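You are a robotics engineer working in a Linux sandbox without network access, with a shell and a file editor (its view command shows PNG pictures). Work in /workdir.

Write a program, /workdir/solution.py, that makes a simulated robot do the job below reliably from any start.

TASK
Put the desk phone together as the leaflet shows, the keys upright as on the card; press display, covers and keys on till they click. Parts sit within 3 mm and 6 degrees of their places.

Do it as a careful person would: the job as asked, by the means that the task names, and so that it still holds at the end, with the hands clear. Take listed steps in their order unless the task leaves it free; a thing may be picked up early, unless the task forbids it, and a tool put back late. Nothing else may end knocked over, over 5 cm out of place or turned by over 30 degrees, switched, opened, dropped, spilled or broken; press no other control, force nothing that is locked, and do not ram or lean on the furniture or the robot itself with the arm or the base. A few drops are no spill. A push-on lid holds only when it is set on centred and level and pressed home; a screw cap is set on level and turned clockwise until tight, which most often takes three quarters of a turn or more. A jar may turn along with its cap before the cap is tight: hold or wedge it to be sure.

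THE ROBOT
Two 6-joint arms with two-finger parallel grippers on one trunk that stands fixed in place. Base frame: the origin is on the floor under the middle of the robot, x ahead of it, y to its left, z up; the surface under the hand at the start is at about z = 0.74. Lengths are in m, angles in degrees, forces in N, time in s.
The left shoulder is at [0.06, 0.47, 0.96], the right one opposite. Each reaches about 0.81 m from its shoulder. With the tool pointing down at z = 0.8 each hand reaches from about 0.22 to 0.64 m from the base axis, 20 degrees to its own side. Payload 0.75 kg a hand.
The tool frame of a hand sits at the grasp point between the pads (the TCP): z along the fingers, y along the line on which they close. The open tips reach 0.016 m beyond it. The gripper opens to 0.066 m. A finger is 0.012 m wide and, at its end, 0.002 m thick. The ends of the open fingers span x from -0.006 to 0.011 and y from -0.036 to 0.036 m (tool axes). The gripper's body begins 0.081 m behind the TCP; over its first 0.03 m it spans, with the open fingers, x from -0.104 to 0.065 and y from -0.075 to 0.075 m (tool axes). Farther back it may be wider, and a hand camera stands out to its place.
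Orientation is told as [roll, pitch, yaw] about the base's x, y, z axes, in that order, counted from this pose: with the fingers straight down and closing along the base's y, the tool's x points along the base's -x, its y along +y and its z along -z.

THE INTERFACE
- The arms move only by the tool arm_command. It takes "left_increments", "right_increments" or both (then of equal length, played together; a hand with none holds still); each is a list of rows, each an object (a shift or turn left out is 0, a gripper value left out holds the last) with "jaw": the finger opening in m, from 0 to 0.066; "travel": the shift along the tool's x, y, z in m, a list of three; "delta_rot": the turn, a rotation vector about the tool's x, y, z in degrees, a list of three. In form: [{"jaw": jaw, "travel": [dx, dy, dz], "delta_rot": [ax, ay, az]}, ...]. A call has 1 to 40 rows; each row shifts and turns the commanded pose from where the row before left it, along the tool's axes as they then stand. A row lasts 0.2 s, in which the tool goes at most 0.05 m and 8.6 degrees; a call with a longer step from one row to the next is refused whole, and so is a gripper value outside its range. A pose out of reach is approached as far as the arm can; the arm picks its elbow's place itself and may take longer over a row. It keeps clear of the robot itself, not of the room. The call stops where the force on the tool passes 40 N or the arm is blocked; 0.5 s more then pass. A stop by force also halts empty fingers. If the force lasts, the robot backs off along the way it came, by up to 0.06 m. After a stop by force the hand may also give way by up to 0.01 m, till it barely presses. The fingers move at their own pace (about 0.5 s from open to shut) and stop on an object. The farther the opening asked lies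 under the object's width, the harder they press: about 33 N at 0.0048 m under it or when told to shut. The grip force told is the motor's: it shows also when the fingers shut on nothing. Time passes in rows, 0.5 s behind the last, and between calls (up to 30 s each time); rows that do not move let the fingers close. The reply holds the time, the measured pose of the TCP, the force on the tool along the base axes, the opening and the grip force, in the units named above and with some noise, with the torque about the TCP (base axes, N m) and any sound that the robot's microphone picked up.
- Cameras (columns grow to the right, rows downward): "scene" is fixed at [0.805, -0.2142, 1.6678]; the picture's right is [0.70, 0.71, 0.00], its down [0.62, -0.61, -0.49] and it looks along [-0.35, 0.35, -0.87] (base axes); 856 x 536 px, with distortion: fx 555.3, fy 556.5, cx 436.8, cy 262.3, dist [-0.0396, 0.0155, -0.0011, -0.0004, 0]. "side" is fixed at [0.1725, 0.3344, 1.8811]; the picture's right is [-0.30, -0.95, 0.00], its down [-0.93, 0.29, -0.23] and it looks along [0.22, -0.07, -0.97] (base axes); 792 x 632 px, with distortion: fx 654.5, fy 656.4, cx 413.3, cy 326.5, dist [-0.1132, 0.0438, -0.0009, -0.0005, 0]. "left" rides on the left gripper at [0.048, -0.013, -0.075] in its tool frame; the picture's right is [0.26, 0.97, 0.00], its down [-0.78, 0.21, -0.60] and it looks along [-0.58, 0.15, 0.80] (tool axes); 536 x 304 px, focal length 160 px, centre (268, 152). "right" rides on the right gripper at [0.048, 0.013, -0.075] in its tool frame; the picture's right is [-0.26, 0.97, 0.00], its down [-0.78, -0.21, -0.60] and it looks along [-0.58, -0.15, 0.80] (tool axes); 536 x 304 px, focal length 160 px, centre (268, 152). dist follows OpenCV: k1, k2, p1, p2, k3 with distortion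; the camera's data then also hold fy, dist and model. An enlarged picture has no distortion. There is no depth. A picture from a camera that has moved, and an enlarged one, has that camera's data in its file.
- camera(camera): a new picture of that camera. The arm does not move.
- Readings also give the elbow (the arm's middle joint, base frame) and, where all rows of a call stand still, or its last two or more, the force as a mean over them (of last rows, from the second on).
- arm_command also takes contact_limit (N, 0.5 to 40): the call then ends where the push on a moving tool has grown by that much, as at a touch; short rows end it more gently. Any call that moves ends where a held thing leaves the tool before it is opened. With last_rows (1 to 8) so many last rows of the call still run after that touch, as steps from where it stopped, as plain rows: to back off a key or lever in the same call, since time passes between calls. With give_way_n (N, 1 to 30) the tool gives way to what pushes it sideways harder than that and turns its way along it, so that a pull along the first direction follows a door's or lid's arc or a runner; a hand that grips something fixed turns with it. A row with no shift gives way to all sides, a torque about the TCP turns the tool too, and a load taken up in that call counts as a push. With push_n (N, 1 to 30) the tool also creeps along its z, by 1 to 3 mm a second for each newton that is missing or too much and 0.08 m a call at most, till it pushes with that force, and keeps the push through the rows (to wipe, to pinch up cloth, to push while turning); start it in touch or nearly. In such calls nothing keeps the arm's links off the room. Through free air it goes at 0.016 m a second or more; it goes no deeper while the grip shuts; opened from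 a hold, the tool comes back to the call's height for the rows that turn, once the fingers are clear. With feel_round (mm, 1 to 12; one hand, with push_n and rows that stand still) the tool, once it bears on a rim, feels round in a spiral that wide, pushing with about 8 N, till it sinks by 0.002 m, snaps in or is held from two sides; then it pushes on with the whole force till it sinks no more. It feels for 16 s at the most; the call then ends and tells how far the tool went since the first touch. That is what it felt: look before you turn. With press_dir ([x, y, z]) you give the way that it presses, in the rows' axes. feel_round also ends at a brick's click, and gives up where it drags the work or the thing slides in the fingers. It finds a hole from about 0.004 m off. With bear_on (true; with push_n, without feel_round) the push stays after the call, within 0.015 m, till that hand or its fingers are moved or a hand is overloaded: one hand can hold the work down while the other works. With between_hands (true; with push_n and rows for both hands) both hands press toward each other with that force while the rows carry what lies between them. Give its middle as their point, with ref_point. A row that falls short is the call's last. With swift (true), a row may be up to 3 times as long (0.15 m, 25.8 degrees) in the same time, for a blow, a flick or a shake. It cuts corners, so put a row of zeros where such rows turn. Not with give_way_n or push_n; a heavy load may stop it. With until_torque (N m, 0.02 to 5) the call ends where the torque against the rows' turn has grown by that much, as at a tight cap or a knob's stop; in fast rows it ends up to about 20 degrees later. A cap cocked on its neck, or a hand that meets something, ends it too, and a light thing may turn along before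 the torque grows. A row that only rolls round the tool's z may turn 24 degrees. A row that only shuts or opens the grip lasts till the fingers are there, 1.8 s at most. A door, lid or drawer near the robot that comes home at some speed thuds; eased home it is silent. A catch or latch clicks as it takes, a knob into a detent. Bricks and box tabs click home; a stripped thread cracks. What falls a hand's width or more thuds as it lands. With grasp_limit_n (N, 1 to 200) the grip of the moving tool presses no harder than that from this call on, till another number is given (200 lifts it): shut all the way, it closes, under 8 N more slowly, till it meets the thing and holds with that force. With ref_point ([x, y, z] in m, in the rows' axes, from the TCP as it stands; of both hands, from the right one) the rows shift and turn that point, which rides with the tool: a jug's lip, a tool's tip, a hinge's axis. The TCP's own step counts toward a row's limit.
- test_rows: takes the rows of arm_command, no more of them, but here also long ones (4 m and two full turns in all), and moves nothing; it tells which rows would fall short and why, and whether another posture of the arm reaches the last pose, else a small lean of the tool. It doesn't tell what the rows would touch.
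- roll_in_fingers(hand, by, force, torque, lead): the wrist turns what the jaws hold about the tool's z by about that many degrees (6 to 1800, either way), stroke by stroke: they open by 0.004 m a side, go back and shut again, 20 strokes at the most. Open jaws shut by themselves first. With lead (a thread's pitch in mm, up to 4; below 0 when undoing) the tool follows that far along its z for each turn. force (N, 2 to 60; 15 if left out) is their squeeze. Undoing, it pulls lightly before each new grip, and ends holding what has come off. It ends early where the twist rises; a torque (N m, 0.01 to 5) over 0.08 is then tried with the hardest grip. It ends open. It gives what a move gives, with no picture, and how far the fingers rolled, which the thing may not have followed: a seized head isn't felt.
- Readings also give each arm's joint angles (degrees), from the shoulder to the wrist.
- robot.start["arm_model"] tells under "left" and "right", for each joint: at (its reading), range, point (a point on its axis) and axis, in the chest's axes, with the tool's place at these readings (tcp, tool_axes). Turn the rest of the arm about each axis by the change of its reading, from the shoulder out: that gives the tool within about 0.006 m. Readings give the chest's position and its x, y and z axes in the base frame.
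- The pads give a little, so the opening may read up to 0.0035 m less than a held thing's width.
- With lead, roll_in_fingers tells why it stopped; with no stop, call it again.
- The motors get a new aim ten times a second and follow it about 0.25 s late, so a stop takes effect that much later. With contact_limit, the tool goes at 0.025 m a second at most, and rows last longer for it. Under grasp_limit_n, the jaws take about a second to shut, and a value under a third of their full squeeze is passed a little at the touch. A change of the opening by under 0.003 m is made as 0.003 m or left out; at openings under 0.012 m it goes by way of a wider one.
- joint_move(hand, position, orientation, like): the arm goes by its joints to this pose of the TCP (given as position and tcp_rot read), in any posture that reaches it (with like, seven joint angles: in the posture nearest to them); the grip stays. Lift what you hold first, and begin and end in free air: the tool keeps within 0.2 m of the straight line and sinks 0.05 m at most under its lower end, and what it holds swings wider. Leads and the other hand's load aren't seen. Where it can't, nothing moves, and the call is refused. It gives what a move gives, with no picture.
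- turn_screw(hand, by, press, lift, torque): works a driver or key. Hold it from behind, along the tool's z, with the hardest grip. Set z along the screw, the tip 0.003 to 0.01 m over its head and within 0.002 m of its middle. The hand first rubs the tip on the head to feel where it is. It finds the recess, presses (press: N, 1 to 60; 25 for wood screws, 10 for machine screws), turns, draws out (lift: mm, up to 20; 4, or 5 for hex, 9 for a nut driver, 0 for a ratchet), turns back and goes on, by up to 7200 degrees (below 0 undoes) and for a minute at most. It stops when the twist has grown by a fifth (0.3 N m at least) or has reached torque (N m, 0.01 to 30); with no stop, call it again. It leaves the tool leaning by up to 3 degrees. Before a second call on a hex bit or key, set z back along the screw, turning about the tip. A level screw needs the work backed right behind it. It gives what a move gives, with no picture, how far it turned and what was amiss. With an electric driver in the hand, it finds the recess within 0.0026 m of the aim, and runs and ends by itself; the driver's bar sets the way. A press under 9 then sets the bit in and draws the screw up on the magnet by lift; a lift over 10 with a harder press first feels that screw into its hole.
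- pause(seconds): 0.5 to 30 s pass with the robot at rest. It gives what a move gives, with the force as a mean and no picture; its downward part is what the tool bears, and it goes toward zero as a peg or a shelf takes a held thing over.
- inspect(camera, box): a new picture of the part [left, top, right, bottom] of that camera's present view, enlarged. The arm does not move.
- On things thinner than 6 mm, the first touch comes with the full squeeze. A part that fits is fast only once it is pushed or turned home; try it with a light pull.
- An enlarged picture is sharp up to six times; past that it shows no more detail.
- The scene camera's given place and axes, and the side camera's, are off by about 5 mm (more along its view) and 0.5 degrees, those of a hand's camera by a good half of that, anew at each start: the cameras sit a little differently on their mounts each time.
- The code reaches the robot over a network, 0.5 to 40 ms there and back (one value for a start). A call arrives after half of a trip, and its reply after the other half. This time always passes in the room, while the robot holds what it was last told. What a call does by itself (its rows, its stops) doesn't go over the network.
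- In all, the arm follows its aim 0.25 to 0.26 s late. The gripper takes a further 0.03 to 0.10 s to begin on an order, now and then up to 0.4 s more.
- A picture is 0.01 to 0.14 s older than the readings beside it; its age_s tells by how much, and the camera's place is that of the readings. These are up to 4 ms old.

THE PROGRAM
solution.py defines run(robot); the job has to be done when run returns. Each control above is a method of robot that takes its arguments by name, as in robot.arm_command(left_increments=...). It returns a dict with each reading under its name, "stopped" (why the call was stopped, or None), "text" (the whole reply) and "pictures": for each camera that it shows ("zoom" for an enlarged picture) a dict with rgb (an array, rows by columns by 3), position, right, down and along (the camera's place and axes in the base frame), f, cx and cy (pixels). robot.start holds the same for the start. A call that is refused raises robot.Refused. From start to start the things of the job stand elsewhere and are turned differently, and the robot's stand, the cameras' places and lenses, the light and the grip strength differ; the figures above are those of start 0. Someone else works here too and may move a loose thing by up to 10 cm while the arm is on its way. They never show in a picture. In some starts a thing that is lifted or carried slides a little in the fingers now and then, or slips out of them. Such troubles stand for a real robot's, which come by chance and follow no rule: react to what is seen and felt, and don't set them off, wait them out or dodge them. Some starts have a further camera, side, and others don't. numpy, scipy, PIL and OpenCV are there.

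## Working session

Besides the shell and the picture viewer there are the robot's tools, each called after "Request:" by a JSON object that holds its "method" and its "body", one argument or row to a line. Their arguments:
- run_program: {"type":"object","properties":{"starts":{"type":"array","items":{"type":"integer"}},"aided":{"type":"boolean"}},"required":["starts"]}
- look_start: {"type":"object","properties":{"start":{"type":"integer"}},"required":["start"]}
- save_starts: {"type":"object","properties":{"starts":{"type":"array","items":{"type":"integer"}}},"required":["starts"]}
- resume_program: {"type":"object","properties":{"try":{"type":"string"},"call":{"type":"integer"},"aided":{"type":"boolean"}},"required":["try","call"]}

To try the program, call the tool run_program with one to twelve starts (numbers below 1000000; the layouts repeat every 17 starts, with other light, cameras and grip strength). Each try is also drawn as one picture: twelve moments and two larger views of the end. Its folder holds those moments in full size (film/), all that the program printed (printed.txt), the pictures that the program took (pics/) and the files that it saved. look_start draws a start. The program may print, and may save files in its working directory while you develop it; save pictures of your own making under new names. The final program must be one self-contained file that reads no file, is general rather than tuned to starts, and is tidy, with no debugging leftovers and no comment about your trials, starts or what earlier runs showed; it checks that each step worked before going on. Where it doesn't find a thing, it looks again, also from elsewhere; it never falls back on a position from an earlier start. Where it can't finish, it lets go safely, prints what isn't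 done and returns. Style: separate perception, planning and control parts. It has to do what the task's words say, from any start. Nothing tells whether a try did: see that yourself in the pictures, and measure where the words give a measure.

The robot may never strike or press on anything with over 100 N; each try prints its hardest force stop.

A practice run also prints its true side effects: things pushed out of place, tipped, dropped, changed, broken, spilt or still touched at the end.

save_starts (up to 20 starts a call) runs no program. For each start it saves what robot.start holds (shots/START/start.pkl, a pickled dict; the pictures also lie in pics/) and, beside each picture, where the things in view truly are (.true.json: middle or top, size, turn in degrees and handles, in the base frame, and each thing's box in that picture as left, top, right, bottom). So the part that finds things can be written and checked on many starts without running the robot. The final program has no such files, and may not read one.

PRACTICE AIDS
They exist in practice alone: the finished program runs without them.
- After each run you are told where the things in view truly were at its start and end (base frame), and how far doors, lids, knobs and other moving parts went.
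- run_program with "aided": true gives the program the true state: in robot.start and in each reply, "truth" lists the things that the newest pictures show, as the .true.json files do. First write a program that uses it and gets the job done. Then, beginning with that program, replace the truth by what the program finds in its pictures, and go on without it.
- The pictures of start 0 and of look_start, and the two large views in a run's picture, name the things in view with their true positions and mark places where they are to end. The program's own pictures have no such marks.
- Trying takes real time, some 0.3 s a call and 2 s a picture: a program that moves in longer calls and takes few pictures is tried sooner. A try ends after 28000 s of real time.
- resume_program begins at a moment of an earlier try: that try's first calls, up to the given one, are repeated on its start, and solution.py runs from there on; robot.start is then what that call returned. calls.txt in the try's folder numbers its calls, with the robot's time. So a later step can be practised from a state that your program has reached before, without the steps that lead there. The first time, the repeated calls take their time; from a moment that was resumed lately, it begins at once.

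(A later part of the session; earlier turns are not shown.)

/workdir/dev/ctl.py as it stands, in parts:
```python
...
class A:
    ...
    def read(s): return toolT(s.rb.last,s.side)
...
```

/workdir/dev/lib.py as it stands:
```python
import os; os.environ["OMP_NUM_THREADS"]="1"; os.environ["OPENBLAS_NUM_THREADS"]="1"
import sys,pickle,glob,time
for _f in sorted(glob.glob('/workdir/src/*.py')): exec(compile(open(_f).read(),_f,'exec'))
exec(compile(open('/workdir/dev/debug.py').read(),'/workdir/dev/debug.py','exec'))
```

Request:
{"method": "run_program", "body": {
  "starts": [60,61,62,63,64,65,66,67,68,69,70,71],
  "aided": true
}}

```text
start 60: the program ran to its end; ended at 1331 s after 1004 calls; force stops 0; side effects: none; picture: runs/048_start60/film.png
truly, at the start (base frame, m): phone tub middle [0.45, 0.207, 0.752], turned -90.0 degrees; circuit board middle [0.325, 0.409, 0.751], turned -87.0 degrees; phone speaker middle [0.262, 0.201, 0.748], turned 136.0 degrees; hook plunger middle [0.304, 0.281, 0.757], turned -152.0 degrees; spare handset middle [0.606, 0.047, 0.758], turned 168.0 degrees; phone display middle [0.314, -0.19, 0.75], turned -14.0 degrees; cradle cover middle [0.291, 0.595, 0.749], turned 26.0 degrees; keypad cover middle [0.547, 0.587, 0.746], turned 157.0 degrees; eight keycap middle [0.36, -0.056, 0.747], turned -93.0 degrees; star keycap middle [0.457, -0.087, 0.747], turned -106.0 degrees; three keycap middle [0.376, 0.031, 0.747], turned 159.0 degrees; five keycap middle [0.612, 0.243, 0.747], turned -94.0 degrees; pound keycap middle [0.255, 0.026, 0.747], turned -98.0 degrees; one keycap middle [0.507, -0.104, 0.747], turned 101.0 degrees; seven keycap middle [0.366, -0.123, 0.747], turned 15.0 degrees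; zero keycap middle [0.444, 0.018, 0.747], turned 138.0 degrees
truly, at the end (base frame, m): phone tub middle [0.463, 0.223, 0.752], turned -94.0 degrees; circuit board middle [0.461, 0.194, 0.76], turned -94.0 degrees; phone speaker middle [0.441, 0.3, 0.754], turned -138.0 degrees; hook plunger middle [0.488, 0.297, 0.763], turned -94.0 degrees; spare handset middle [0.468, 0.298, 0.787], turned -94.0 degrees; phone display middle [0.516, 0.19, 0.761], turned -94.0 degrees; cradle cover middle [0.468, 0.298, 0.768], turned -94.0 degrees; keypad cover middle [0.461, 0.193, 0.766], turned -94.0 degrees; eight keycap middle [0.418, 0.209, 0.772], turned -93.0 degrees; star keycap middle [0.397, 0.237, 0.772], turned -94.0 degrees; three keycap middle [0.462, 0.18, 0.772], turned -95.0 degrees; five keycap middle [0.441, 0.208, 0.772], turned -94.0 degrees; pound keycap middle [0.393, 0.185, 0.772], turned -95.0 degrees; one keycap middle [0.466, 0.232, 0.772], turned -95.0 degrees; seven keycap middle [0.42, 0.235, 0.772], turned -94.0 degrees; zero keycap middle [0.395, 0.211, 0.772], turned -95.0 degrees
Setback with the key 7: the key 7 is not where it was
The phone is put together.
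calls 1004 t=1331 feel 3 fingertips 1 relays 8 cpu 161 snaps 15 pops 0

start 61: the program ran to its end; ended at 1456 s after 1040 calls; force stops 0; side effects: none; picture: runs/048_start61/film.png
truly, at the start (base frame, m): phone tub middle [0.457, 0.078, 0.752], turned -94.0 degrees; circuit board middle [0.363, 0.322, 0.751], turned -93.0 degrees; phone speaker middle [0.254, 0.123, 0.748], turned -89.0 degrees; hook plunger middle [0.309, 0.053, 0.757], turned 123.0 degrees; spare handset middle [0.363, -0.288, 0.758], turned -169.0 degrees; phone display middle [0.295, -0.048, 0.75], turned 75.0 degrees; cradle cover middle [0.345, 0.537, 0.749], turned 136.0 degrees; keypad cover middle [0.589, 0.375, 0.746], turned 4.0 degrees; eight keycap middle [0.276, 0.202, 0.747], turned 175.0 degrees; star keycap middle [0.63, -0.074, 0.747], turned 166.0 degrees; three keycap middle [0.594, -0.213, 0.747], turned 1.0 degrees; five keycap middle [0.369, -0.106, 0.747], turned -92.0 degrees; pound keycap middle [0.451, -0.13, 0.747], turned 89.0 degrees; one keycap middle [0.258, -0.181, 0.747], turned -98.0 degrees; seven keycap middle [0.409, -0.074, 0.747], turned 79.0 degrees; zero keycap middle [0.571, -0.281, 0.747], turned 107.0 degrees
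truly, at the end (base frame, m): phone tub middle [0.472, 0.062, 0.752], turned -94.0 degrees; circuit board middle [0.47, 0.033, 0.76], turned -94.0 degrees; phone speaker middle [0.45, 0.139, 0.754], turned -2.0 degrees; hook plunger middle [0.498, 0.136, 0.763], turned -94.0 degrees; spare handset middle [0.477, 0.137, 0.787], turned -95.0 degrees; phone display middle [0.525, 0.028, 0.761], turned 86.0 degrees; cradle cover middle [0.477, 0.137, 0.768], turned -94.0 degrees; keypad cover middle [0.47, 0.032, 0.766], turned -94.0 degrees; eight keycap middle [0.428, 0.048, 0.772], turned -95.0 degrees; star keycap middle [0.407, 0.075, 0.772], turned 84.0 degrees; three keycap middle [0.472, 0.018, 0.772], turned -94.0 degrees; five keycap middle [0.451, 0.046, 0.772], turned -95.0 degrees; pound keycap middle [0.403, 0.024, 0.772], turned 85.0 degrees; one keycap middle [0.475, 0.07, 0.772], turned -95.0 degrees; seven keycap middle [0.43, 0.074, 0.772], turned -95.0 degrees; zero keycap middle [0.405, 0.049, 0.772], turned -93.0 degrees
The phone is put together.
calls 1040 t=1456 feel 9 fingertips 2 relays 6 cpu 154 snaps 16 pops 1

start 62: the program ran to its end; ended at 1411 s after 1062 calls; force stops 0; side effects: none; picture: runs/048_start62/film.png
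truly, at the start (base frame, m): phone tub middle [0.479, 0.127, 0.752], turned -86.0 degrees; circuit board middle [0.376, 0.37, 0.751], turned -12.0 degrees; phone speaker middle [0.343, 0.132, 0.748], turned -166.0 degrees; hook plunger middle [0.642, 0.264, 0.757], turned 36.0 degrees; spare handset middle [0.384, -0.22, 0.758], turned -140.0 degrees; phone display middle [0.307, 0.042, 0.75], turned -89.0 degrees; cradle cover middle [0.433, 0.602, 0.749], turned 9.0 degrees; keypad cover middle [0.589, 0.439, 0.746], turned 1.0 degrees; eight keycap middle [0.544, -0.148, 0.747], turned -16.0 degrees; star keycap middle [0.529, -0.071, 0.747], turned 158.0 degrees; three keycap middle [0.457, -0.114, 0.747], turned -65.0 degrees; five keycap middle [0.619, -0.048, 0.747], turned -164.0 degrees; pound keycap middle [0.46, -0.017, 0.747], turned 108.0 degrees; one keycap middle [0.344, -0.097, 0.747], turned 94.0 degrees; seven keycap middle [0.322, 0.219, 0.747], turned -22.0 degrees; zero keycap middle [0.477, -0.073, 0.747], turned -29.0 degrees
truly, at the end (base frame, m): phone tub middle [0.484, 0.112, 0.752], turned -83.0 degrees; circuit board middle [0.488, 0.083, 0.76], turned -83.0 degrees; phone speaker middle [0.448, 0.185, 0.754], turned -160.0 degrees; hook plunger middle [0.495, 0.19, 0.763], turned 96.0 degrees; spare handset middle [0.476, 0.187, 0.787], turned -83.0 degrees; phone display middle [0.543, 0.089, 0.761], turned -83.0 degrees; cradle cover middle [0.475, 0.188, 0.768], turned -83.0 degrees; keypad cover middle [0.487, 0.083, 0.766], turned -83.0 degrees; eight keycap middle [0.443, 0.09, 0.772], turned -83.0 degrees; star keycap middle [0.418, 0.113, 0.772], turned 97.0 degrees; three keycap middle [0.492, 0.07, 0.772], turned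 -84.0 degrees; five keycap middle [0.466, 0.093, 0.772], turned -83.0 degrees; pound keycap middle [0.423, 0.062, 0.772], turned 96.0 degrees; one keycap middle [0.486, 0.121, 0.772], turned -83.0 degrees; seven keycap middle [0.44, 0.116, 0.772], turned -84.0 degrees; zero keycap middle [0.421, 0.088, 0.772], turned -84.0 degrees
The phone is put together.
calls 1062 t=1411 feel 9 fingertips 1 relays 9 cpu 143 snaps 15 pops 0

start 63: the program ran to its end; ended at 1228 s after 941 calls; force stops 0; side effects: none; picture: runs/048_start63/film.png
truly, at the start (base frame, m): phone tub middle [0.555, 0.265, 0.752], turned 93.0 degrees; circuit board middle [0.382, 0.501, 0.751], turned -98.0 degrees; phone speaker middle [0.317, 0.294, 0.748], turned 172.0 degrees; hook plunger middle [0.304, 0.358, 0.757], turned -110.0 degrees; spare handset middle [0.442, -0.186, 0.758], turned 84.0 degrees; phone display middle [0.346, 0.158, 0.75], turned -73.0 degrees; cradle cover middle [0.4, 0.702, 0.749], turned 48.0 degrees; keypad cover middle [0.63, 0.525, 0.746], turned -1.0 degrees; eight keycap middle [0.338, -0.063, 0.747], turned -137.0 degrees; star keycap middle [0.479, -0.027, 0.747], turned -100.0 degrees; three keycap middle [0.647, -0.127, 0.747], turned -150.0 degrees; five keycap middle [0.684, 0.256, 0.747], turned -134.0 degrees; pound keycap middle [0.562, 0.081, 0.747], turned 135.0 degrees; one keycap middle [0.557, 0.122, 0.747], turned -2.0 degrees; seven keycap middle [0.41, 0.095, 0.747], turned 112.0 degrees; zero keycap middle [0.389, -0.006, 0.747], turned 147.0 degrees
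truly, at the end (base frame, m): phone tub middle [0.485, 0.27, 0.752], turned 92.0 degrees; circuit board middle [0.484, 0.299, 0.76], turned 92.0 degrees; phone speaker middle [0.516, 0.195, 0.754], turned -37.0 degrees; hook plunger middle [0.468, 0.194, 0.763], turned 92.0 degrees; spare handset middle [0.489, 0.195, 0.787], turned 92.0 degrees; phone display middle [0.429, 0.297, 0.761], turned -88.0 degrees; cradle cover middle [0.488, 0.194, 0.768], turned 92.0 degrees; keypad cover middle [0.484, 0.3, 0.766], turned 92.0 degrees; eight keycap middle [0.528, 0.289, 0.772], turned 92.0 degrees; star keycap middle [0.552, 0.264, 0.772], turned -87.0 degrees; three keycap middle [0.481, 0.313, 0.772], turned 92.0 degrees; five keycap middle [0.505, 0.288, 0.772], turned 92.0 degrees; pound keycap middle [0.55, 0.316, 0.772], turned 92.0 degrees; one keycap middle [0.483, 0.261, 0.772], turned 92.0 degrees; seven keycap middle [0.529, 0.263, 0.772], turned 92.0 degrees; zero keycap middle [0.551, 0.29, 0.772], turned 92.0 degrees
The phone is put together.
calls 941 t=1228 feel 6 fingertips 1 relays 4 cpu 130 snaps 15 pops 0

start 64: the program ran to its end; ended at 1146 s after 923 calls; force stops 0; side effects: none; picture: runs/048_start64/film.png
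truly, at the start (base frame, m): phone tub middle [0.51, 0.315, 0.752], turned -88.0 degrees; circuit board middle [0.401, 0.529, 0.751], turned -85.0 degrees; phone speaker middle [0.344, 0.343, 0.748], turned 102.0 degrees; hook plunger middle [0.644, 0.43, 0.757], turned -80.0 degrees; spare handset middle [0.545, -0.104, 0.758], turned -36.0 degrees; phone display middle [0.407, -0.019, 0.75], turned -47.0 degrees; cradle cover middle [0.388, 0.717, 0.749], turned -136.0 degrees; keypad cover middle [0.597, 0.566, 0.746], turned -4.0 degrees; eight keycap middle [0.492, 0.174, 0.747], turned -92.0 degrees; star keycap middle [0.376, 0.124, 0.747], turned -164.0 degrees; three keycap middle [0.616, 0.157, 0.747], turned 0.0 degrees; five keycap middle [0.364, 0.262, 0.747], turned -122.0 degrees; pound keycap middle [0.525, 0.026, 0.747], turned 109.0 degrees; one keycap middle [0.571, 0.095, 0.747], turned 114.0 degrees; seven keycap middle [0.308, 0.108, 0.747], turned -59.0 degrees; zero keycap middle [0.67, 0.356, 0.747], turned -148.0 degrees
truly, at the end (base frame, m): phone tub middle [0.531, 0.322, 0.752], turned -87.0 degrees; circuit board middle [0.533, 0.293, 0.76], turned -87.0 degrees; phone speaker middle [0.499, 0.397, 0.754], turned 44.0 degrees; hook plunger middle [0.547, 0.399, 0.763], turned -87.0 degrees; spare handset middle [0.527, 0.398, 0.787], turned -87.0 degrees; phone display middle [0.588, 0.296, 0.761], turned -87.0 degrees; cradle cover middle [0.527, 0.398, 0.768], turned -87.0 degrees; keypad cover middle [0.532, 0.293, 0.766], turned -87.0 degrees; eight keycap middle [0.489, 0.303, 0.772], turned -87.0 degrees; star keycap middle [0.465, 0.327, 0.772], turned -87.0 degrees; three keycap middle [0.536, 0.279, 0.772], turned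 -88.0 degrees; five keycap middle [0.512, 0.304, 0.772], turned -87.0 degrees; pound keycap middle [0.467, 0.276, 0.772], turned 93.0 degrees; one keycap middle [0.534, 0.331, 0.772], turned -88.0 degrees; seven keycap middle [0.488, 0.329, 0.772], turned -87.0 degrees; zero keycap middle [0.466, 0.302, 0.772], turned -87.0 degrees
The phone is put together.
calls 923 t=1146 feel 6 fingertips 1 relays 2 cpu 137 snaps 15 pops 0

start 65: the program ran to its end; ended at 1100 s after 866 calls; force stops 0; side effects: none; picture: runs/048_start65/film.png
truly, at the start (base frame, m): phone tub middle [0.495, 0.25, 0.752], turned -90.0 degrees; circuit board middle [0.388, 0.511, 0.751], turned -3.0 degrees; phone speaker middle [0.374, 0.033, 0.748], turned 143.0 degrees; hook plunger middle [0.345, 0.089, 0.757], turned -104.0 degrees; spare handset middle [0.38, -0.152, 0.758], turned 178.0 degrees; phone display middle [0.329, 0.165, 0.75], turned -131.0 degrees; cradle cover middle [0.445, 0.694, 0.749], turned 106.0 degrees; keypad cover middle [0.602, 0.513, 0.746], turned -102.0 degrees; eight keycap middle [0.442, 0.063, 0.747], turned -118.0 degrees; star keycap middle [0.662, 0.294, 0.747], turned -11.0 degrees; three keycap middle [0.505, 0.03, 0.747], turned 69.0 degrees; five keycap middle [0.409, 0.11, 0.747], turned 108.0 degrees; pound keycap middle [0.456, -0.073, 0.747], turned -83.0 degrees; one keycap middle [0.306, 0.372, 0.747], turned -162.0 degrees; seven keycap middle [0.685, 0.369, 0.747], turned 139.0 degrees; zero keycap middle [0.537, 0.091, 0.747], turned 53.0 degrees
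truly, at the end (base frame, m): phone tub middle [0.506, 0.249, 0.752], turned -88.0 degrees; circuit board middle [0.507, 0.221, 0.76], turned -89.0 degrees; phone speaker middle [0.476, 0.324, 0.754], turned -125.0 degrees; hook plunger middle [0.524, 0.326, 0.763], turned -88.0 degrees; spare handset middle [0.504, 0.326, 0.787], turned -88.0 degrees; phone display middle [0.562, 0.222, 0.761], turned 91.0 degrees; cradle cover middle [0.504, 0.325, 0.768], turned -89.0 degrees; keypad cover middle [0.507, 0.22, 0.766], turned -88.0 degrees; eight keycap middle [0.463, 0.232, 0.772], turned -89.0 degrees; star keycap middle [0.439, 0.257, 0.772], turned 91.0 degrees; three keycap middle [0.51, 0.207, 0.772], turned -89.0 degrees; five keycap middle [0.486, 0.232, 0.772], turned -89.0 degrees; pound keycap middle [0.441, 0.205, 0.772], turned 92.0 degrees; one keycap middle [0.508, 0.259, 0.772], turned -90.0 degrees; seven keycap middle [0.462, 0.258, 0.772], turned -89.0 degrees; zero keycap middle [0.44, 0.231, 0.772], turned -89.0 degrees
The phone is put together.
calls 866 t=1100 feel 4 fingertips 1 relays 3 cpu 119 snaps 15 pops 0

start 66: the program ran to its end; ended at 1560 s after 1177 calls; force stops 0; side effects: none; picture: runs/048_start66/film.png
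truly, at the start (base frame, m): phone tub middle [0.587, 0.164, 0.752], turned -168.0 degrees; circuit board middle [0.412, 0.391, 0.751], turned -88.0 degrees; phone speaker middle [0.412, -0.018, 0.748], turned -41.0 degrees; hook plunger middle [0.424, -0.154, 0.757], turned 111.0 degrees; spare handset middle [0.453, -0.297, 0.758], turned 139.0 degrees; phone display middle [0.322, 0.104, 0.75], turned -116.0 degrees; cradle cover middle [0.417, 0.595, 0.749], turned -80.0 degrees; keypad cover middle [0.596, 0.406, 0.746], turned -2.0 degrees; eight keycap middle [0.475, -0.174, 0.747], turned 105.0 degrees; star keycap middle [0.527, -0.082, 0.747], turned -44.0 degrees; three keycap middle [0.357, -0.119, 0.747], turned -66.0 degrees; five keycap middle [0.515, -0.163, 0.747], turned 85.0 degrees; pound keycap middle [0.553, -0.03, 0.747], turned -40.0 degrees; one keycap middle [0.402, 0.051, 0.747], turned -38.0 degrees; seven keycap middle [0.485, -0.057, 0.747], turned 152.0 degrees; zero keycap middle [0.464, -0.119, 0.747], turned 85.0 degrees
truly, at the end (base frame, m): phone tub middle [0.605, 0.168, 0.752], turned -161.0 degrees; circuit board middle [0.578, 0.159, 0.76], turned -161.0 degrees; phone speaker middle [0.667, 0.22, 0.754], turned 9.0 degrees; hook plunger middle [0.683, 0.175, 0.763], turned -161.0 degrees; spare handset middle [0.677, 0.194, 0.787], turned -161.0 degrees; phone display middle [0.596, 0.107, 0.761], turned 18.0 degrees; cradle cover middle [0.677, 0.194, 0.768], turned -161.0 degrees; keypad cover middle [0.577, 0.159, 0.766], turned -161.0 degrees; eight keycap middle [0.575, 0.204, 0.772], turned -161.0 degrees; star keycap middle [0.592, 0.234, 0.772], turned 19.0 degrees; three keycap middle [0.566, 0.152, 0.772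], turned -161.0 degrees; five keycap middle [0.583, 0.182, 0.772], turned -161.0 degrees; pound keycap middle [0.543, 0.217, 0.772], turned 19.0 degrees; one keycap middle [0.615, 0.169, 0.772], turned -161.0 degrees; seven keycap middle [0.599, 0.213, 0.772], turned -160.0 degrees; zero keycap middle [0.567, 0.226, 0.772], turned -160.0 degrees
The phone is put together.
calls 1177 t=1560 feel 12 fingertips 2 relays 11 cpu 159 snaps 15 pops 0

start 67: the program ran to its end; ended at 1146 s after 941 calls; force stops 0; side effects: none; picture: runs/048_start67/film.png
truly, at the start (base frame, m): phone tub middle [0.503, 0.321, 0.752], turned -86.0 degrees; circuit board middle [0.376, 0.535, 0.751], turned -90.0 degrees; phone speaker middle [0.338, 0.408, 0.748], turned -141.0 degrees; hook plunger middle [0.299, 0.197, 0.757], turned 149.0 degrees; spare handset middle [0.453, -0.12, 0.758], turned -66.0 degrees; phone display middle [0.35, 0.258, 0.75], turned -86.0 degrees; cradle cover middle [0.363, 0.743, 0.749], turned -149.0 degrees; keypad cover middle [0.588, 0.571, 0.746], turned 22.0 degrees; eight keycap middle [0.375, 0.083, 0.747], turned 130.0 degrees; star keycap middle [0.578, 0.032, 0.747], turned -158.0 degrees; three keycap middle [0.424, 0.106, 0.747], turned -38.0 degrees; five keycap middle [0.591, 0.165, 0.747], turned -52.0 degrees; pound keycap middle [0.372, 0.129, 0.747], turned 129.0 degrees; one keycap middle [0.381, 0.036, 0.747], turned 5.0 degrees; seven keycap middle [0.487, 0.115, 0.747], turned -168.0 degrees; zero keycap middle [0.689, 0.168, 0.747], turned 156.0 degrees
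truly, at the end (base frame, m): phone tub middle [0.522, 0.323, 0.752], turned -83.0 degrees; circuit board middle [0.525, 0.295, 0.76], turned -83.0 degrees; phone speaker middle [0.484, 0.395, 0.754], turned 136.0 degrees; hook plunger middle [0.532, 0.401, 0.763], turned -83.0 degrees; spare handset middle [0.512, 0.398, 0.787], turned -83.0 degrees; phone display middle [0.58, 0.301, 0.761], turned 97.0 degrees; cradle cover middle [0.513, 0.399, 0.768], turned -83.0 degrees; keypad cover middle [0.525, 0.294, 0.766], turned -83.0 degrees; eight keycap middle [0.481, 0.302, 0.772], turned -84.0 degrees; star keycap middle [0.455, 0.325, 0.772], turned 97.0 degrees; three keycap middle [0.529, 0.281, 0.772], turned -84.0 degrees; five keycap middle [0.503, 0.304, 0.772], turned -84.0 degrees; pound keycap middle [0.461, 0.273, 0.772], turned -83.0 degrees; one keycap middle [0.523, 0.333, 0.772], turned -84.0 degrees; seven keycap middle [0.478, 0.327, 0.772], turned -84.0 degrees; zero keycap middle [0.458, 0.299, 0.772], turned -84.0 degrees
The phone is put together.
calls 941 t=1146 feel 9 fingertips 1 relays 3 cpu 128 snaps 15 pops 0

start 68: the program ran to its end; ended at 1097 s after 851 calls; force stops 0; side effects: none; picture: runs/048_start68/film.png
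truly, at the start (base frame, m): phone tub middle [0.445, 0.2, 0.752], turned -90.0 degrees; circuit board middle [0.324, 0.402, 0.751], turned -91.0 degrees; phone speaker middle [0.293, 0.285, 0.748], turned 159.0 degrees; hook plunger middle [0.349, -0.091, 0.757], turned 50.0 degrees; spare handset middle [0.577, -0.184, 0.758], turned 139.0 degrees; phone display middle [0.277, 0.184, 0.75], turned -83.0 degrees; cradle cover middle [0.342, 0.621, 0.749], turned 163.0 degrees; keypad cover middle [0.541, 0.493, 0.746], turned 90.0 degrees; eight keycap middle [0.252, 0.102, 0.747], turned 47.0 degrees; star keycap middle [0.598, 0.178, 0.747], turned 30.0 degrees; three keycap middle [0.578, 0.073, 0.747], turned -8.0 degrees; five keycap middle [0.46, 0.005, 0.747], turned 104.0 degrees; pound keycap middle [0.589, 0.129, 0.747], turned 29.0 degrees; one keycap middle [0.453, -0.091, 0.747], turned -1.0 degrees; seven keycap middle [0.573, 0.235, 0.747], turned -168.0 degrees; zero keycap middle [0.457, 0.05, 0.747], turned 53.0 degrees
truly, at the end (base frame, m): phone tub middle [0.462, 0.216, 0.752], turned -88.0 degrees; circuit board middle [0.463, 0.187, 0.76], turned -88.0 degrees; phone speaker middle [0.432, 0.291, 0.754], turned 98.0 degrees; hook plunger middle [0.48, 0.292, 0.763], turned 92.0 degrees; spare handset middle [0.461, 0.291, 0.787], turned -88.0 degrees; phone display middle [0.518, 0.189, 0.761], turned 92.0 degrees; cradle cover middle [0.46, 0.292, 0.768], turned -88.0 degrees; keypad cover middle [0.463, 0.186, 0.766], turned -88.0 degrees; eight keycap middle [0.419, 0.198, 0.772], turned -88.0 degrees; star keycap middle [0.395, 0.223, 0.772], turned -89.0 degrees; three keycap middle [0.466, 0.173, 0.772], turned -89.0 degrees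; five keycap middle [0.442, 0.199, 0.772], turned -89.0 degrees; pound keycap middle [0.397, 0.171, 0.772], turned -89.0 degrees; one keycap middle [0.464, 0.225, 0.772], turned -89.0 degrees; seven keycap middle [0.418, 0.224, 0.772], turned -88.0 degrees; zero keycap middle [0.396, 0.197, 0.772], turned -89.0 degrees
Setback with the speaker: the speaker is not where it was
The phone is put together.
calls 851 t=1097 feel 6 fingertips 1 relays 2 cpu 114 snaps 15 pops 0

start 69: the program ran to its end; ended at 1103 s after 882 calls; force stops 0; side effects: none; picture: runs/048_start69/film.png
truly, at the start (base frame, m): phone tub middle [0.445, 0.25, 0.752], turned -90.0 degrees; circuit board middle [0.362, 0.461, 0.751], turned -86.0 degrees; phone speaker middle [0.517, 0.081, 0.748], turned 155.0 degrees; hook plunger middle [0.574, 0.314, 0.757], turned 12.0 degrees; spare handset middle [0.483, -0.152, 0.758], turned 71.0 degrees; phone display middle [0.304, 0.144, 0.75], turned -94.0 degrees; cradle cover middle [0.372, 0.679, 0.749], turned -39.0 degrees; keypad cover middle [0.552, 0.492, 0.746], turned 3.0 degrees; eight keycap middle [0.632, 0.133, 0.747], turned 165.0 degrees; star keycap middle [0.389, 0.037, 0.747], turned -11.0 degrees; three keycap middle [0.303, 0.219, 0.747], turned 160.0 degrees; five keycap middle [0.422, 0.075, 0.747], turned 119.0 degrees; pound keycap middle [0.478, -0.046, 0.747], turned -96.0 degrees; one keycap middle [0.36, -0.012, 0.747], turned -172.0 degrees; seven keycap middle [0.258, 0.164, 0.747], turned 82.0 degrees; zero keycap middle [0.249, 0.091, 0.747], turned 74.0 degrees
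truly, at the end (base frame, m): phone tub middle [0.444, 0.245, 0.752], turned -89.0 degrees; circuit board middle [0.445, 0.217, 0.76], turned -89.0 degrees; phone speaker middle [0.416, 0.321, 0.754], turned -24.0 degrees; hook plunger middle [0.464, 0.321, 0.763], turned 91.0 degrees; spare handset middle [0.443, 0.321, 0.787], turned -89.0 degrees; phone display middle [0.5, 0.217, 0.761], turned 91.0 degrees; cradle cover middle [0.444, 0.321, 0.768], turned -89.0 degrees; keypad cover middle [0.445, 0.216, 0.766], turned -89.0 degrees; eight keycap middle [0.401, 0.228, 0.772], turned -88.0 degrees; star keycap middle [0.378, 0.254, 0.772], turned -90.0 degrees; three keycap middle [0.448, 0.203, 0.772], turned -89.0 degrees; five keycap middle [0.424, 0.228, 0.772], turned -90.0 degrees; pound keycap middle [0.379, 0.202, 0.772], turned 91.0 degrees; one keycap middle [0.447, 0.255, 0.772], turned -90.0 degrees; seven keycap middle [0.401, 0.254, 0.772], turned -89.0 degrees; zero keycap middle [0.378, 0.228, 0.772], turned -90.0 degrees
The phone is put together.
calls 882 t=1103 feel 6 fingertips 1 relays 2 cpu 118 snaps 15 pops 0

start 70: the program ran to its end; ended at 1393 s after 1055 calls; force stops 0; side effects: none; picture: runs/048_start70/film.png
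truly, at the start (base frame, m): phone tub middle [0.501, 0.171, 0.752], turned -89.0 degrees; circuit board middle [0.374, 0.394, 0.751], turned -97.0 degrees; phone speaker middle [0.362, 0.522, 0.748], turned -126.0 degrees; hook plunger middle [0.611, -0.052, 0.757], turned 150.0 degrees; spare handset middle [0.627, -0.194, 0.758], turned -38.0 degrees; phone display middle [0.354, 0.061, 0.75], turned -92.0 degrees; cradle cover middle [0.499, 0.577, 0.749], turned -83.0 degrees; keypad cover middle [0.586, 0.388, 0.746], turned 0.0 degrees; eight keycap middle [0.39, -0.212, 0.747], turned -165.0 degrees; star keycap middle [0.4, 0.034, 0.747], turned -168.0 degrees; three keycap middle [0.31, -0.067, 0.747], turned -54.0 degrees; five keycap middle [0.401, -0.004, 0.747], turned 163.0 degrees; pound keycap middle [0.361, -0.05, 0.747], turned 125.0 degrees; one keycap middle [0.535, 0.009, 0.747], turned -95.0 degrees; seven keycap middle [0.569, -0.047, 0.747], turned 47.0 degrees; zero keycap middle [0.385, -0.103, 0.747], turned -88.0 degrees
truly, at the end (base frame, m): phone tub middle [0.502, 0.159, 0.752], turned -89.0 degrees; circuit board middle [0.503, 0.13, 0.76], turned -89.0 degrees; phone speaker middle [0.473, 0.234, 0.754], turned -35.0 degrees; hook plunger middle [0.521, 0.235, 0.763], turned -89.0 degrees; spare handset middle [0.502, 0.235, 0.787], turned -89.0 degrees; phone display middle [0.558, 0.13, 0.761], turned -89.0 degrees; cradle cover middle [0.501, 0.235, 0.768], turned -89.0 degrees; keypad cover middle [0.502, 0.13, 0.766], turned -89.0 degrees; eight keycap middle [0.459, 0.141, 0.772], turned -90.0 degrees; star keycap middle [0.436, 0.167, 0.772], turned 90.0 degrees; three keycap middle [0.506, 0.116, 0.772], turned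 -90.0 degrees; five keycap middle [0.482, 0.141, 0.772], turned -89.0 degrees; pound keycap middle [0.437, 0.115, 0.772], turned 92.0 degrees; one keycap middle [0.505, 0.168, 0.772], turned -89.0 degrees; seven keycap middle [0.459, 0.167, 0.772], turned -89.0 degrees; zero keycap middle [0.436, 0.141, 0.772], turned -89.0 degrees
The phone is put together.
calls 1055 t=1393 feel 8 fingertips 1 relays 7 cpu 161 snaps 15 pops 0

start 71: the program ran to its end; ended at 1379 s after 1047 calls; force stops 0; side effects: none; picture: runs/048_start71/film.png
truly, at the start (base frame, m): phone tub middle [0.471, 0.194, 0.752], turned -89.0 degrees; circuit board middle [0.391, 0.419, 0.751], turned 79.0 degrees; phone speaker middle [0.34, 0.224, 0.748], turned -2.0 degrees; hook plunger middle [0.3, -0.115, 0.757], turned -77.0 degrees; spare handset middle [0.533, -0.206, 0.758], turned -34.0 degrees; phone display middle [0.334, -0.058, 0.75], turned -4.0 degrees; cradle cover middle [0.404, 0.63, 0.749], turned -72.0 degrees; keypad cover middle [0.622, 0.435, 0.746], turned 7.0 degrees; eight keycap middle [0.552, 0.022, 0.747], turned -13.0 degrees; star keycap middle [0.293, 0.265, 0.747], turned -168.0 degrees; three keycap middle [0.621, 0.139, 0.747], turned -26.0 degrees; five keycap middle [0.484, -0.074, 0.747], turned 146.0 degrees; pound keycap middle [0.587, -0.043, 0.747], turned 156.0 degrees; one keycap middle [0.62, 0.308, 0.747], turned 67.0 degrees; seven keycap middle [0.426, 0.051, 0.747], turned 129.0 degrees; zero keycap middle [0.34, 0.047, 0.747], turned -117.0 degrees
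truly, at the end (base frame, m): phone tub middle [0.494, 0.199, 0.752], turned -87.0 degrees; circuit board middle [0.496, 0.17, 0.76], turned -87.0 degrees; phone speaker middle [0.461, 0.273, 0.754], turned 93.0 degrees; hook plunger middle [0.509, 0.276, 0.763], turned -87.0 degrees; spare handset middle [0.489, 0.274, 0.787], turned -87.0 degrees; phone display middle [0.55, 0.174, 0.761], turned -87.0 degrees; cradle cover middle [0.489, 0.275, 0.768], turned -87.0 degrees; keypad cover middle [0.496, 0.17, 0.766], turned -87.0 degrees; eight keycap middle [0.451, 0.18, 0.772], turned -88.0 degrees; star keycap middle [0.427, 0.205, 0.772], turned 93.0 degrees; three keycap middle [0.499, 0.157, 0.772], turned -87.0 degrees; five keycap middle [0.474, 0.181, 0.772], turned -87.0 degrees; pound keycap middle [0.43, 0.153, 0.772], turned -87.0 degrees; one keycap middle [0.496, 0.208, 0.772], turned -87.0 degrees; seven keycap middle [0.45, 0.206, 0.772], turned -87.0 degrees; zero keycap middle [0.428, 0.179, 0.772], turned -87.0 degrees
The phone is put together.
calls 1047 t=1379 feel 10 fingertips 1 relays 6 cpu 167 snaps 15 pops 0
```

```bash
cd /workdir; grep -n "PLAN tub\|TROUBLE\|BUG\|LOOSE" runs/048_start*/log.txt | cut -c1-220; ls runs/048_start63/dbg | grep -i "display" | head; ls runs/048_start63/film | head -20
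```

```text
runs/048_start60/log.txt:441:625 TROUBLE the key 7 is not where it was 
runs/048_start61/log.txt:596:815 LOOSE 1 press keypad cover
runs/048_start66/log.txt:47:112 PLAN tub left [32.8 -19.0 0.0|0.0 0.0 10.0] w5.4 lean -20 at [591. 164.] yaw -78
runs/048_start68/log.txt:72:144 TROUBLE the speaker is not where it was 
00_0s.png
01_40s.png
02_87s.png
03_134s.png
04_190s.png
05_265s.png
06_424s.png
07_589s.png
08_732s.png
09_856s.png
10_1060s.png
11_1228s.png
```

View /workdir/runs/048_start63/film.png

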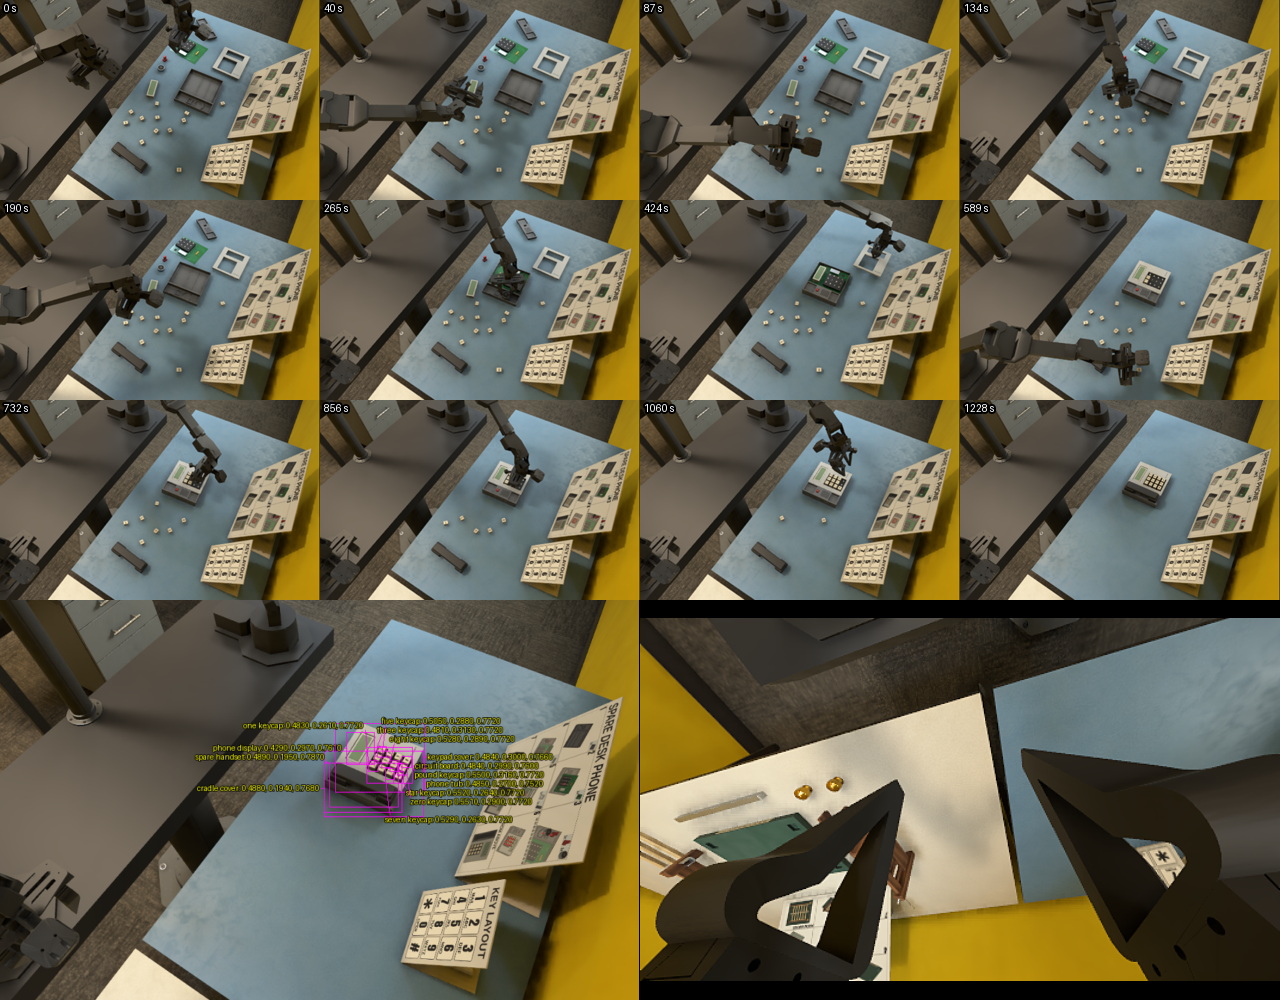

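```bash
cd /workdir; grep -n "lying display\|SEAT display\|SEAT key #\|SEAT handset\|examine display" runs/048_start63/log.txt | cut -c1-160; ls runs/048_start63/pics | wc -l; ls runs/048_start63/pics | tail -5; ls runs/048_start63/dbg | head -5; cat dev/m.py
```

```text
38:100 examine display [(0.86)] [344. 159. 742.] phone display d [-1.8  1.2  2.2] yaw -180
125:251 lying display 0.87 [-0.2 -0.1 2.0|-0.0 -0.1 0.0]
126:253 lying display 0.87 [0.5 0.3 0.2|-0.0 -0.1 -0.0]
151:286 SEAT display 0.86 [-0.1 -0.0 0.7|0.1 0.5 -0.0] TRUE [28.9 55.1] yaw -180 tilt 0 z [11. 31.]
648:891 SEAT key # 0.79 [-0.6 -0.2 1.2|-0.0 0.2 -0.1] TRUE [ 43.7 -66.6] yaw 0 tilt 0 z [24. 39.]
683:940 SEAT handset 0.8 [-0.1 -0.7 -0.1|0.8 -0.1 -0.3] TRUE [-75.1  -1.4] yaw 0 tilt 0 z [29. 65.]
474
982_zoom.png
993_zoom.json
993_zoom.png
999_zoom.json
999_zoom.png
0075_examine.jpg
0075_examine.pkl
0077_examine.jpg
0077_examine.pkl
0079_examine.jpg
from lib import *
# usage: m.py run n cols w h patterns...
run,cols,w,h=sys.argv[1],*map(int,sys.argv[2:5]); ims=[]
for p in sys.argv[5:]:
    for f in sorted(glob.glob(f'runs/{run}/dbg/{p}*.jpg')):
        im=cv2.imread(f); cv2.putText(im,os.path.basename(f)[:-4],(4,22),0,.8,(255,255,0),2); ims.append(im)
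cv2.imwrite('view/t.jpg',grid(ims,cols,w,h),[1,85]); print(len(ims),ims[0].shape)
```

```bash
cd /workdir; python3 - <<'EOF'
import pickle,glob,cv2,numpy as np
fs=sorted(glob.glob('runs/048_start63/dbg/*.pkl'))
print([f.split('/')[-1] for f in fs if f.split('/')[-1][:4] in('0251','0253','0286','0891')])
import os
pics=sorted(glob.glob('runs/048_start63/pics/*zoom.png'),key=lambda f:int(os.path.basename(f).split('_')[0]))
print(len(pics),[os.path.basename(p) for p in pics[:5]],[os.path.basename(p) for p in pics[-8:]])
calls=open('runs/048_start63/calls.txt').read().splitlines()
print(calls[250:255]); print(calls[889:893])
EOF
```

```text
['0251_lying.pkl', '0253_lying.pkl', '0286_SEAT.pkl', '0286_phone.pkl', '0891_SEAT.pkl', '0891_phone.pkl']
190 ['004_zoom.png', '006_zoom.png', '011_zoom.png', '014_zoom.png', '017_zoom.png'] ['961_zoom.png', '970_zoom.png', '972_zoom.png', '979_zoom.png', '980_zoom.png', '982_zoom.png', '993_zoom.png', '999_zoom.png']
['251 319.0 s inspect', '252 320.4 s arm_command', '253 320.4 s inspect', '254 321.8 s arm_command', '255 322.5 s arm_command']
['890 1151.0 s arm_command', '891 1151.1 s inspect', '892 1156.7 s arm_command', '893 1159.5 s arm_command']
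```

```bash
cd /workdir; python3 - <<'EOF'
import pickle,glob,cv2,numpy as np,os
pics=sorted(glob.glob('runs/048_start63/pics/*zoom.png'),key=lambda f:int(os.path.basename(f).split('_')[0]))
calls=[l.split() for l in open('runs/048_start63/calls.txt').read().splitlines()]
ins=[int(c[0]) for c in calls if c[-1]=='inspect']
print(len(ins),len(pics))
sel=[pics[ins.index(n)] for n in (100,251,891,940) if n in ins]
ims=[cv2.resize(cv2.imread(f),(720,408)) for f in sel]
cv2.imwrite('view/t.jpg',np.vstack([np.hstack(ims[:2]),np.hstack(ims[2:4])]))
EOF
```

```text
190 190
```

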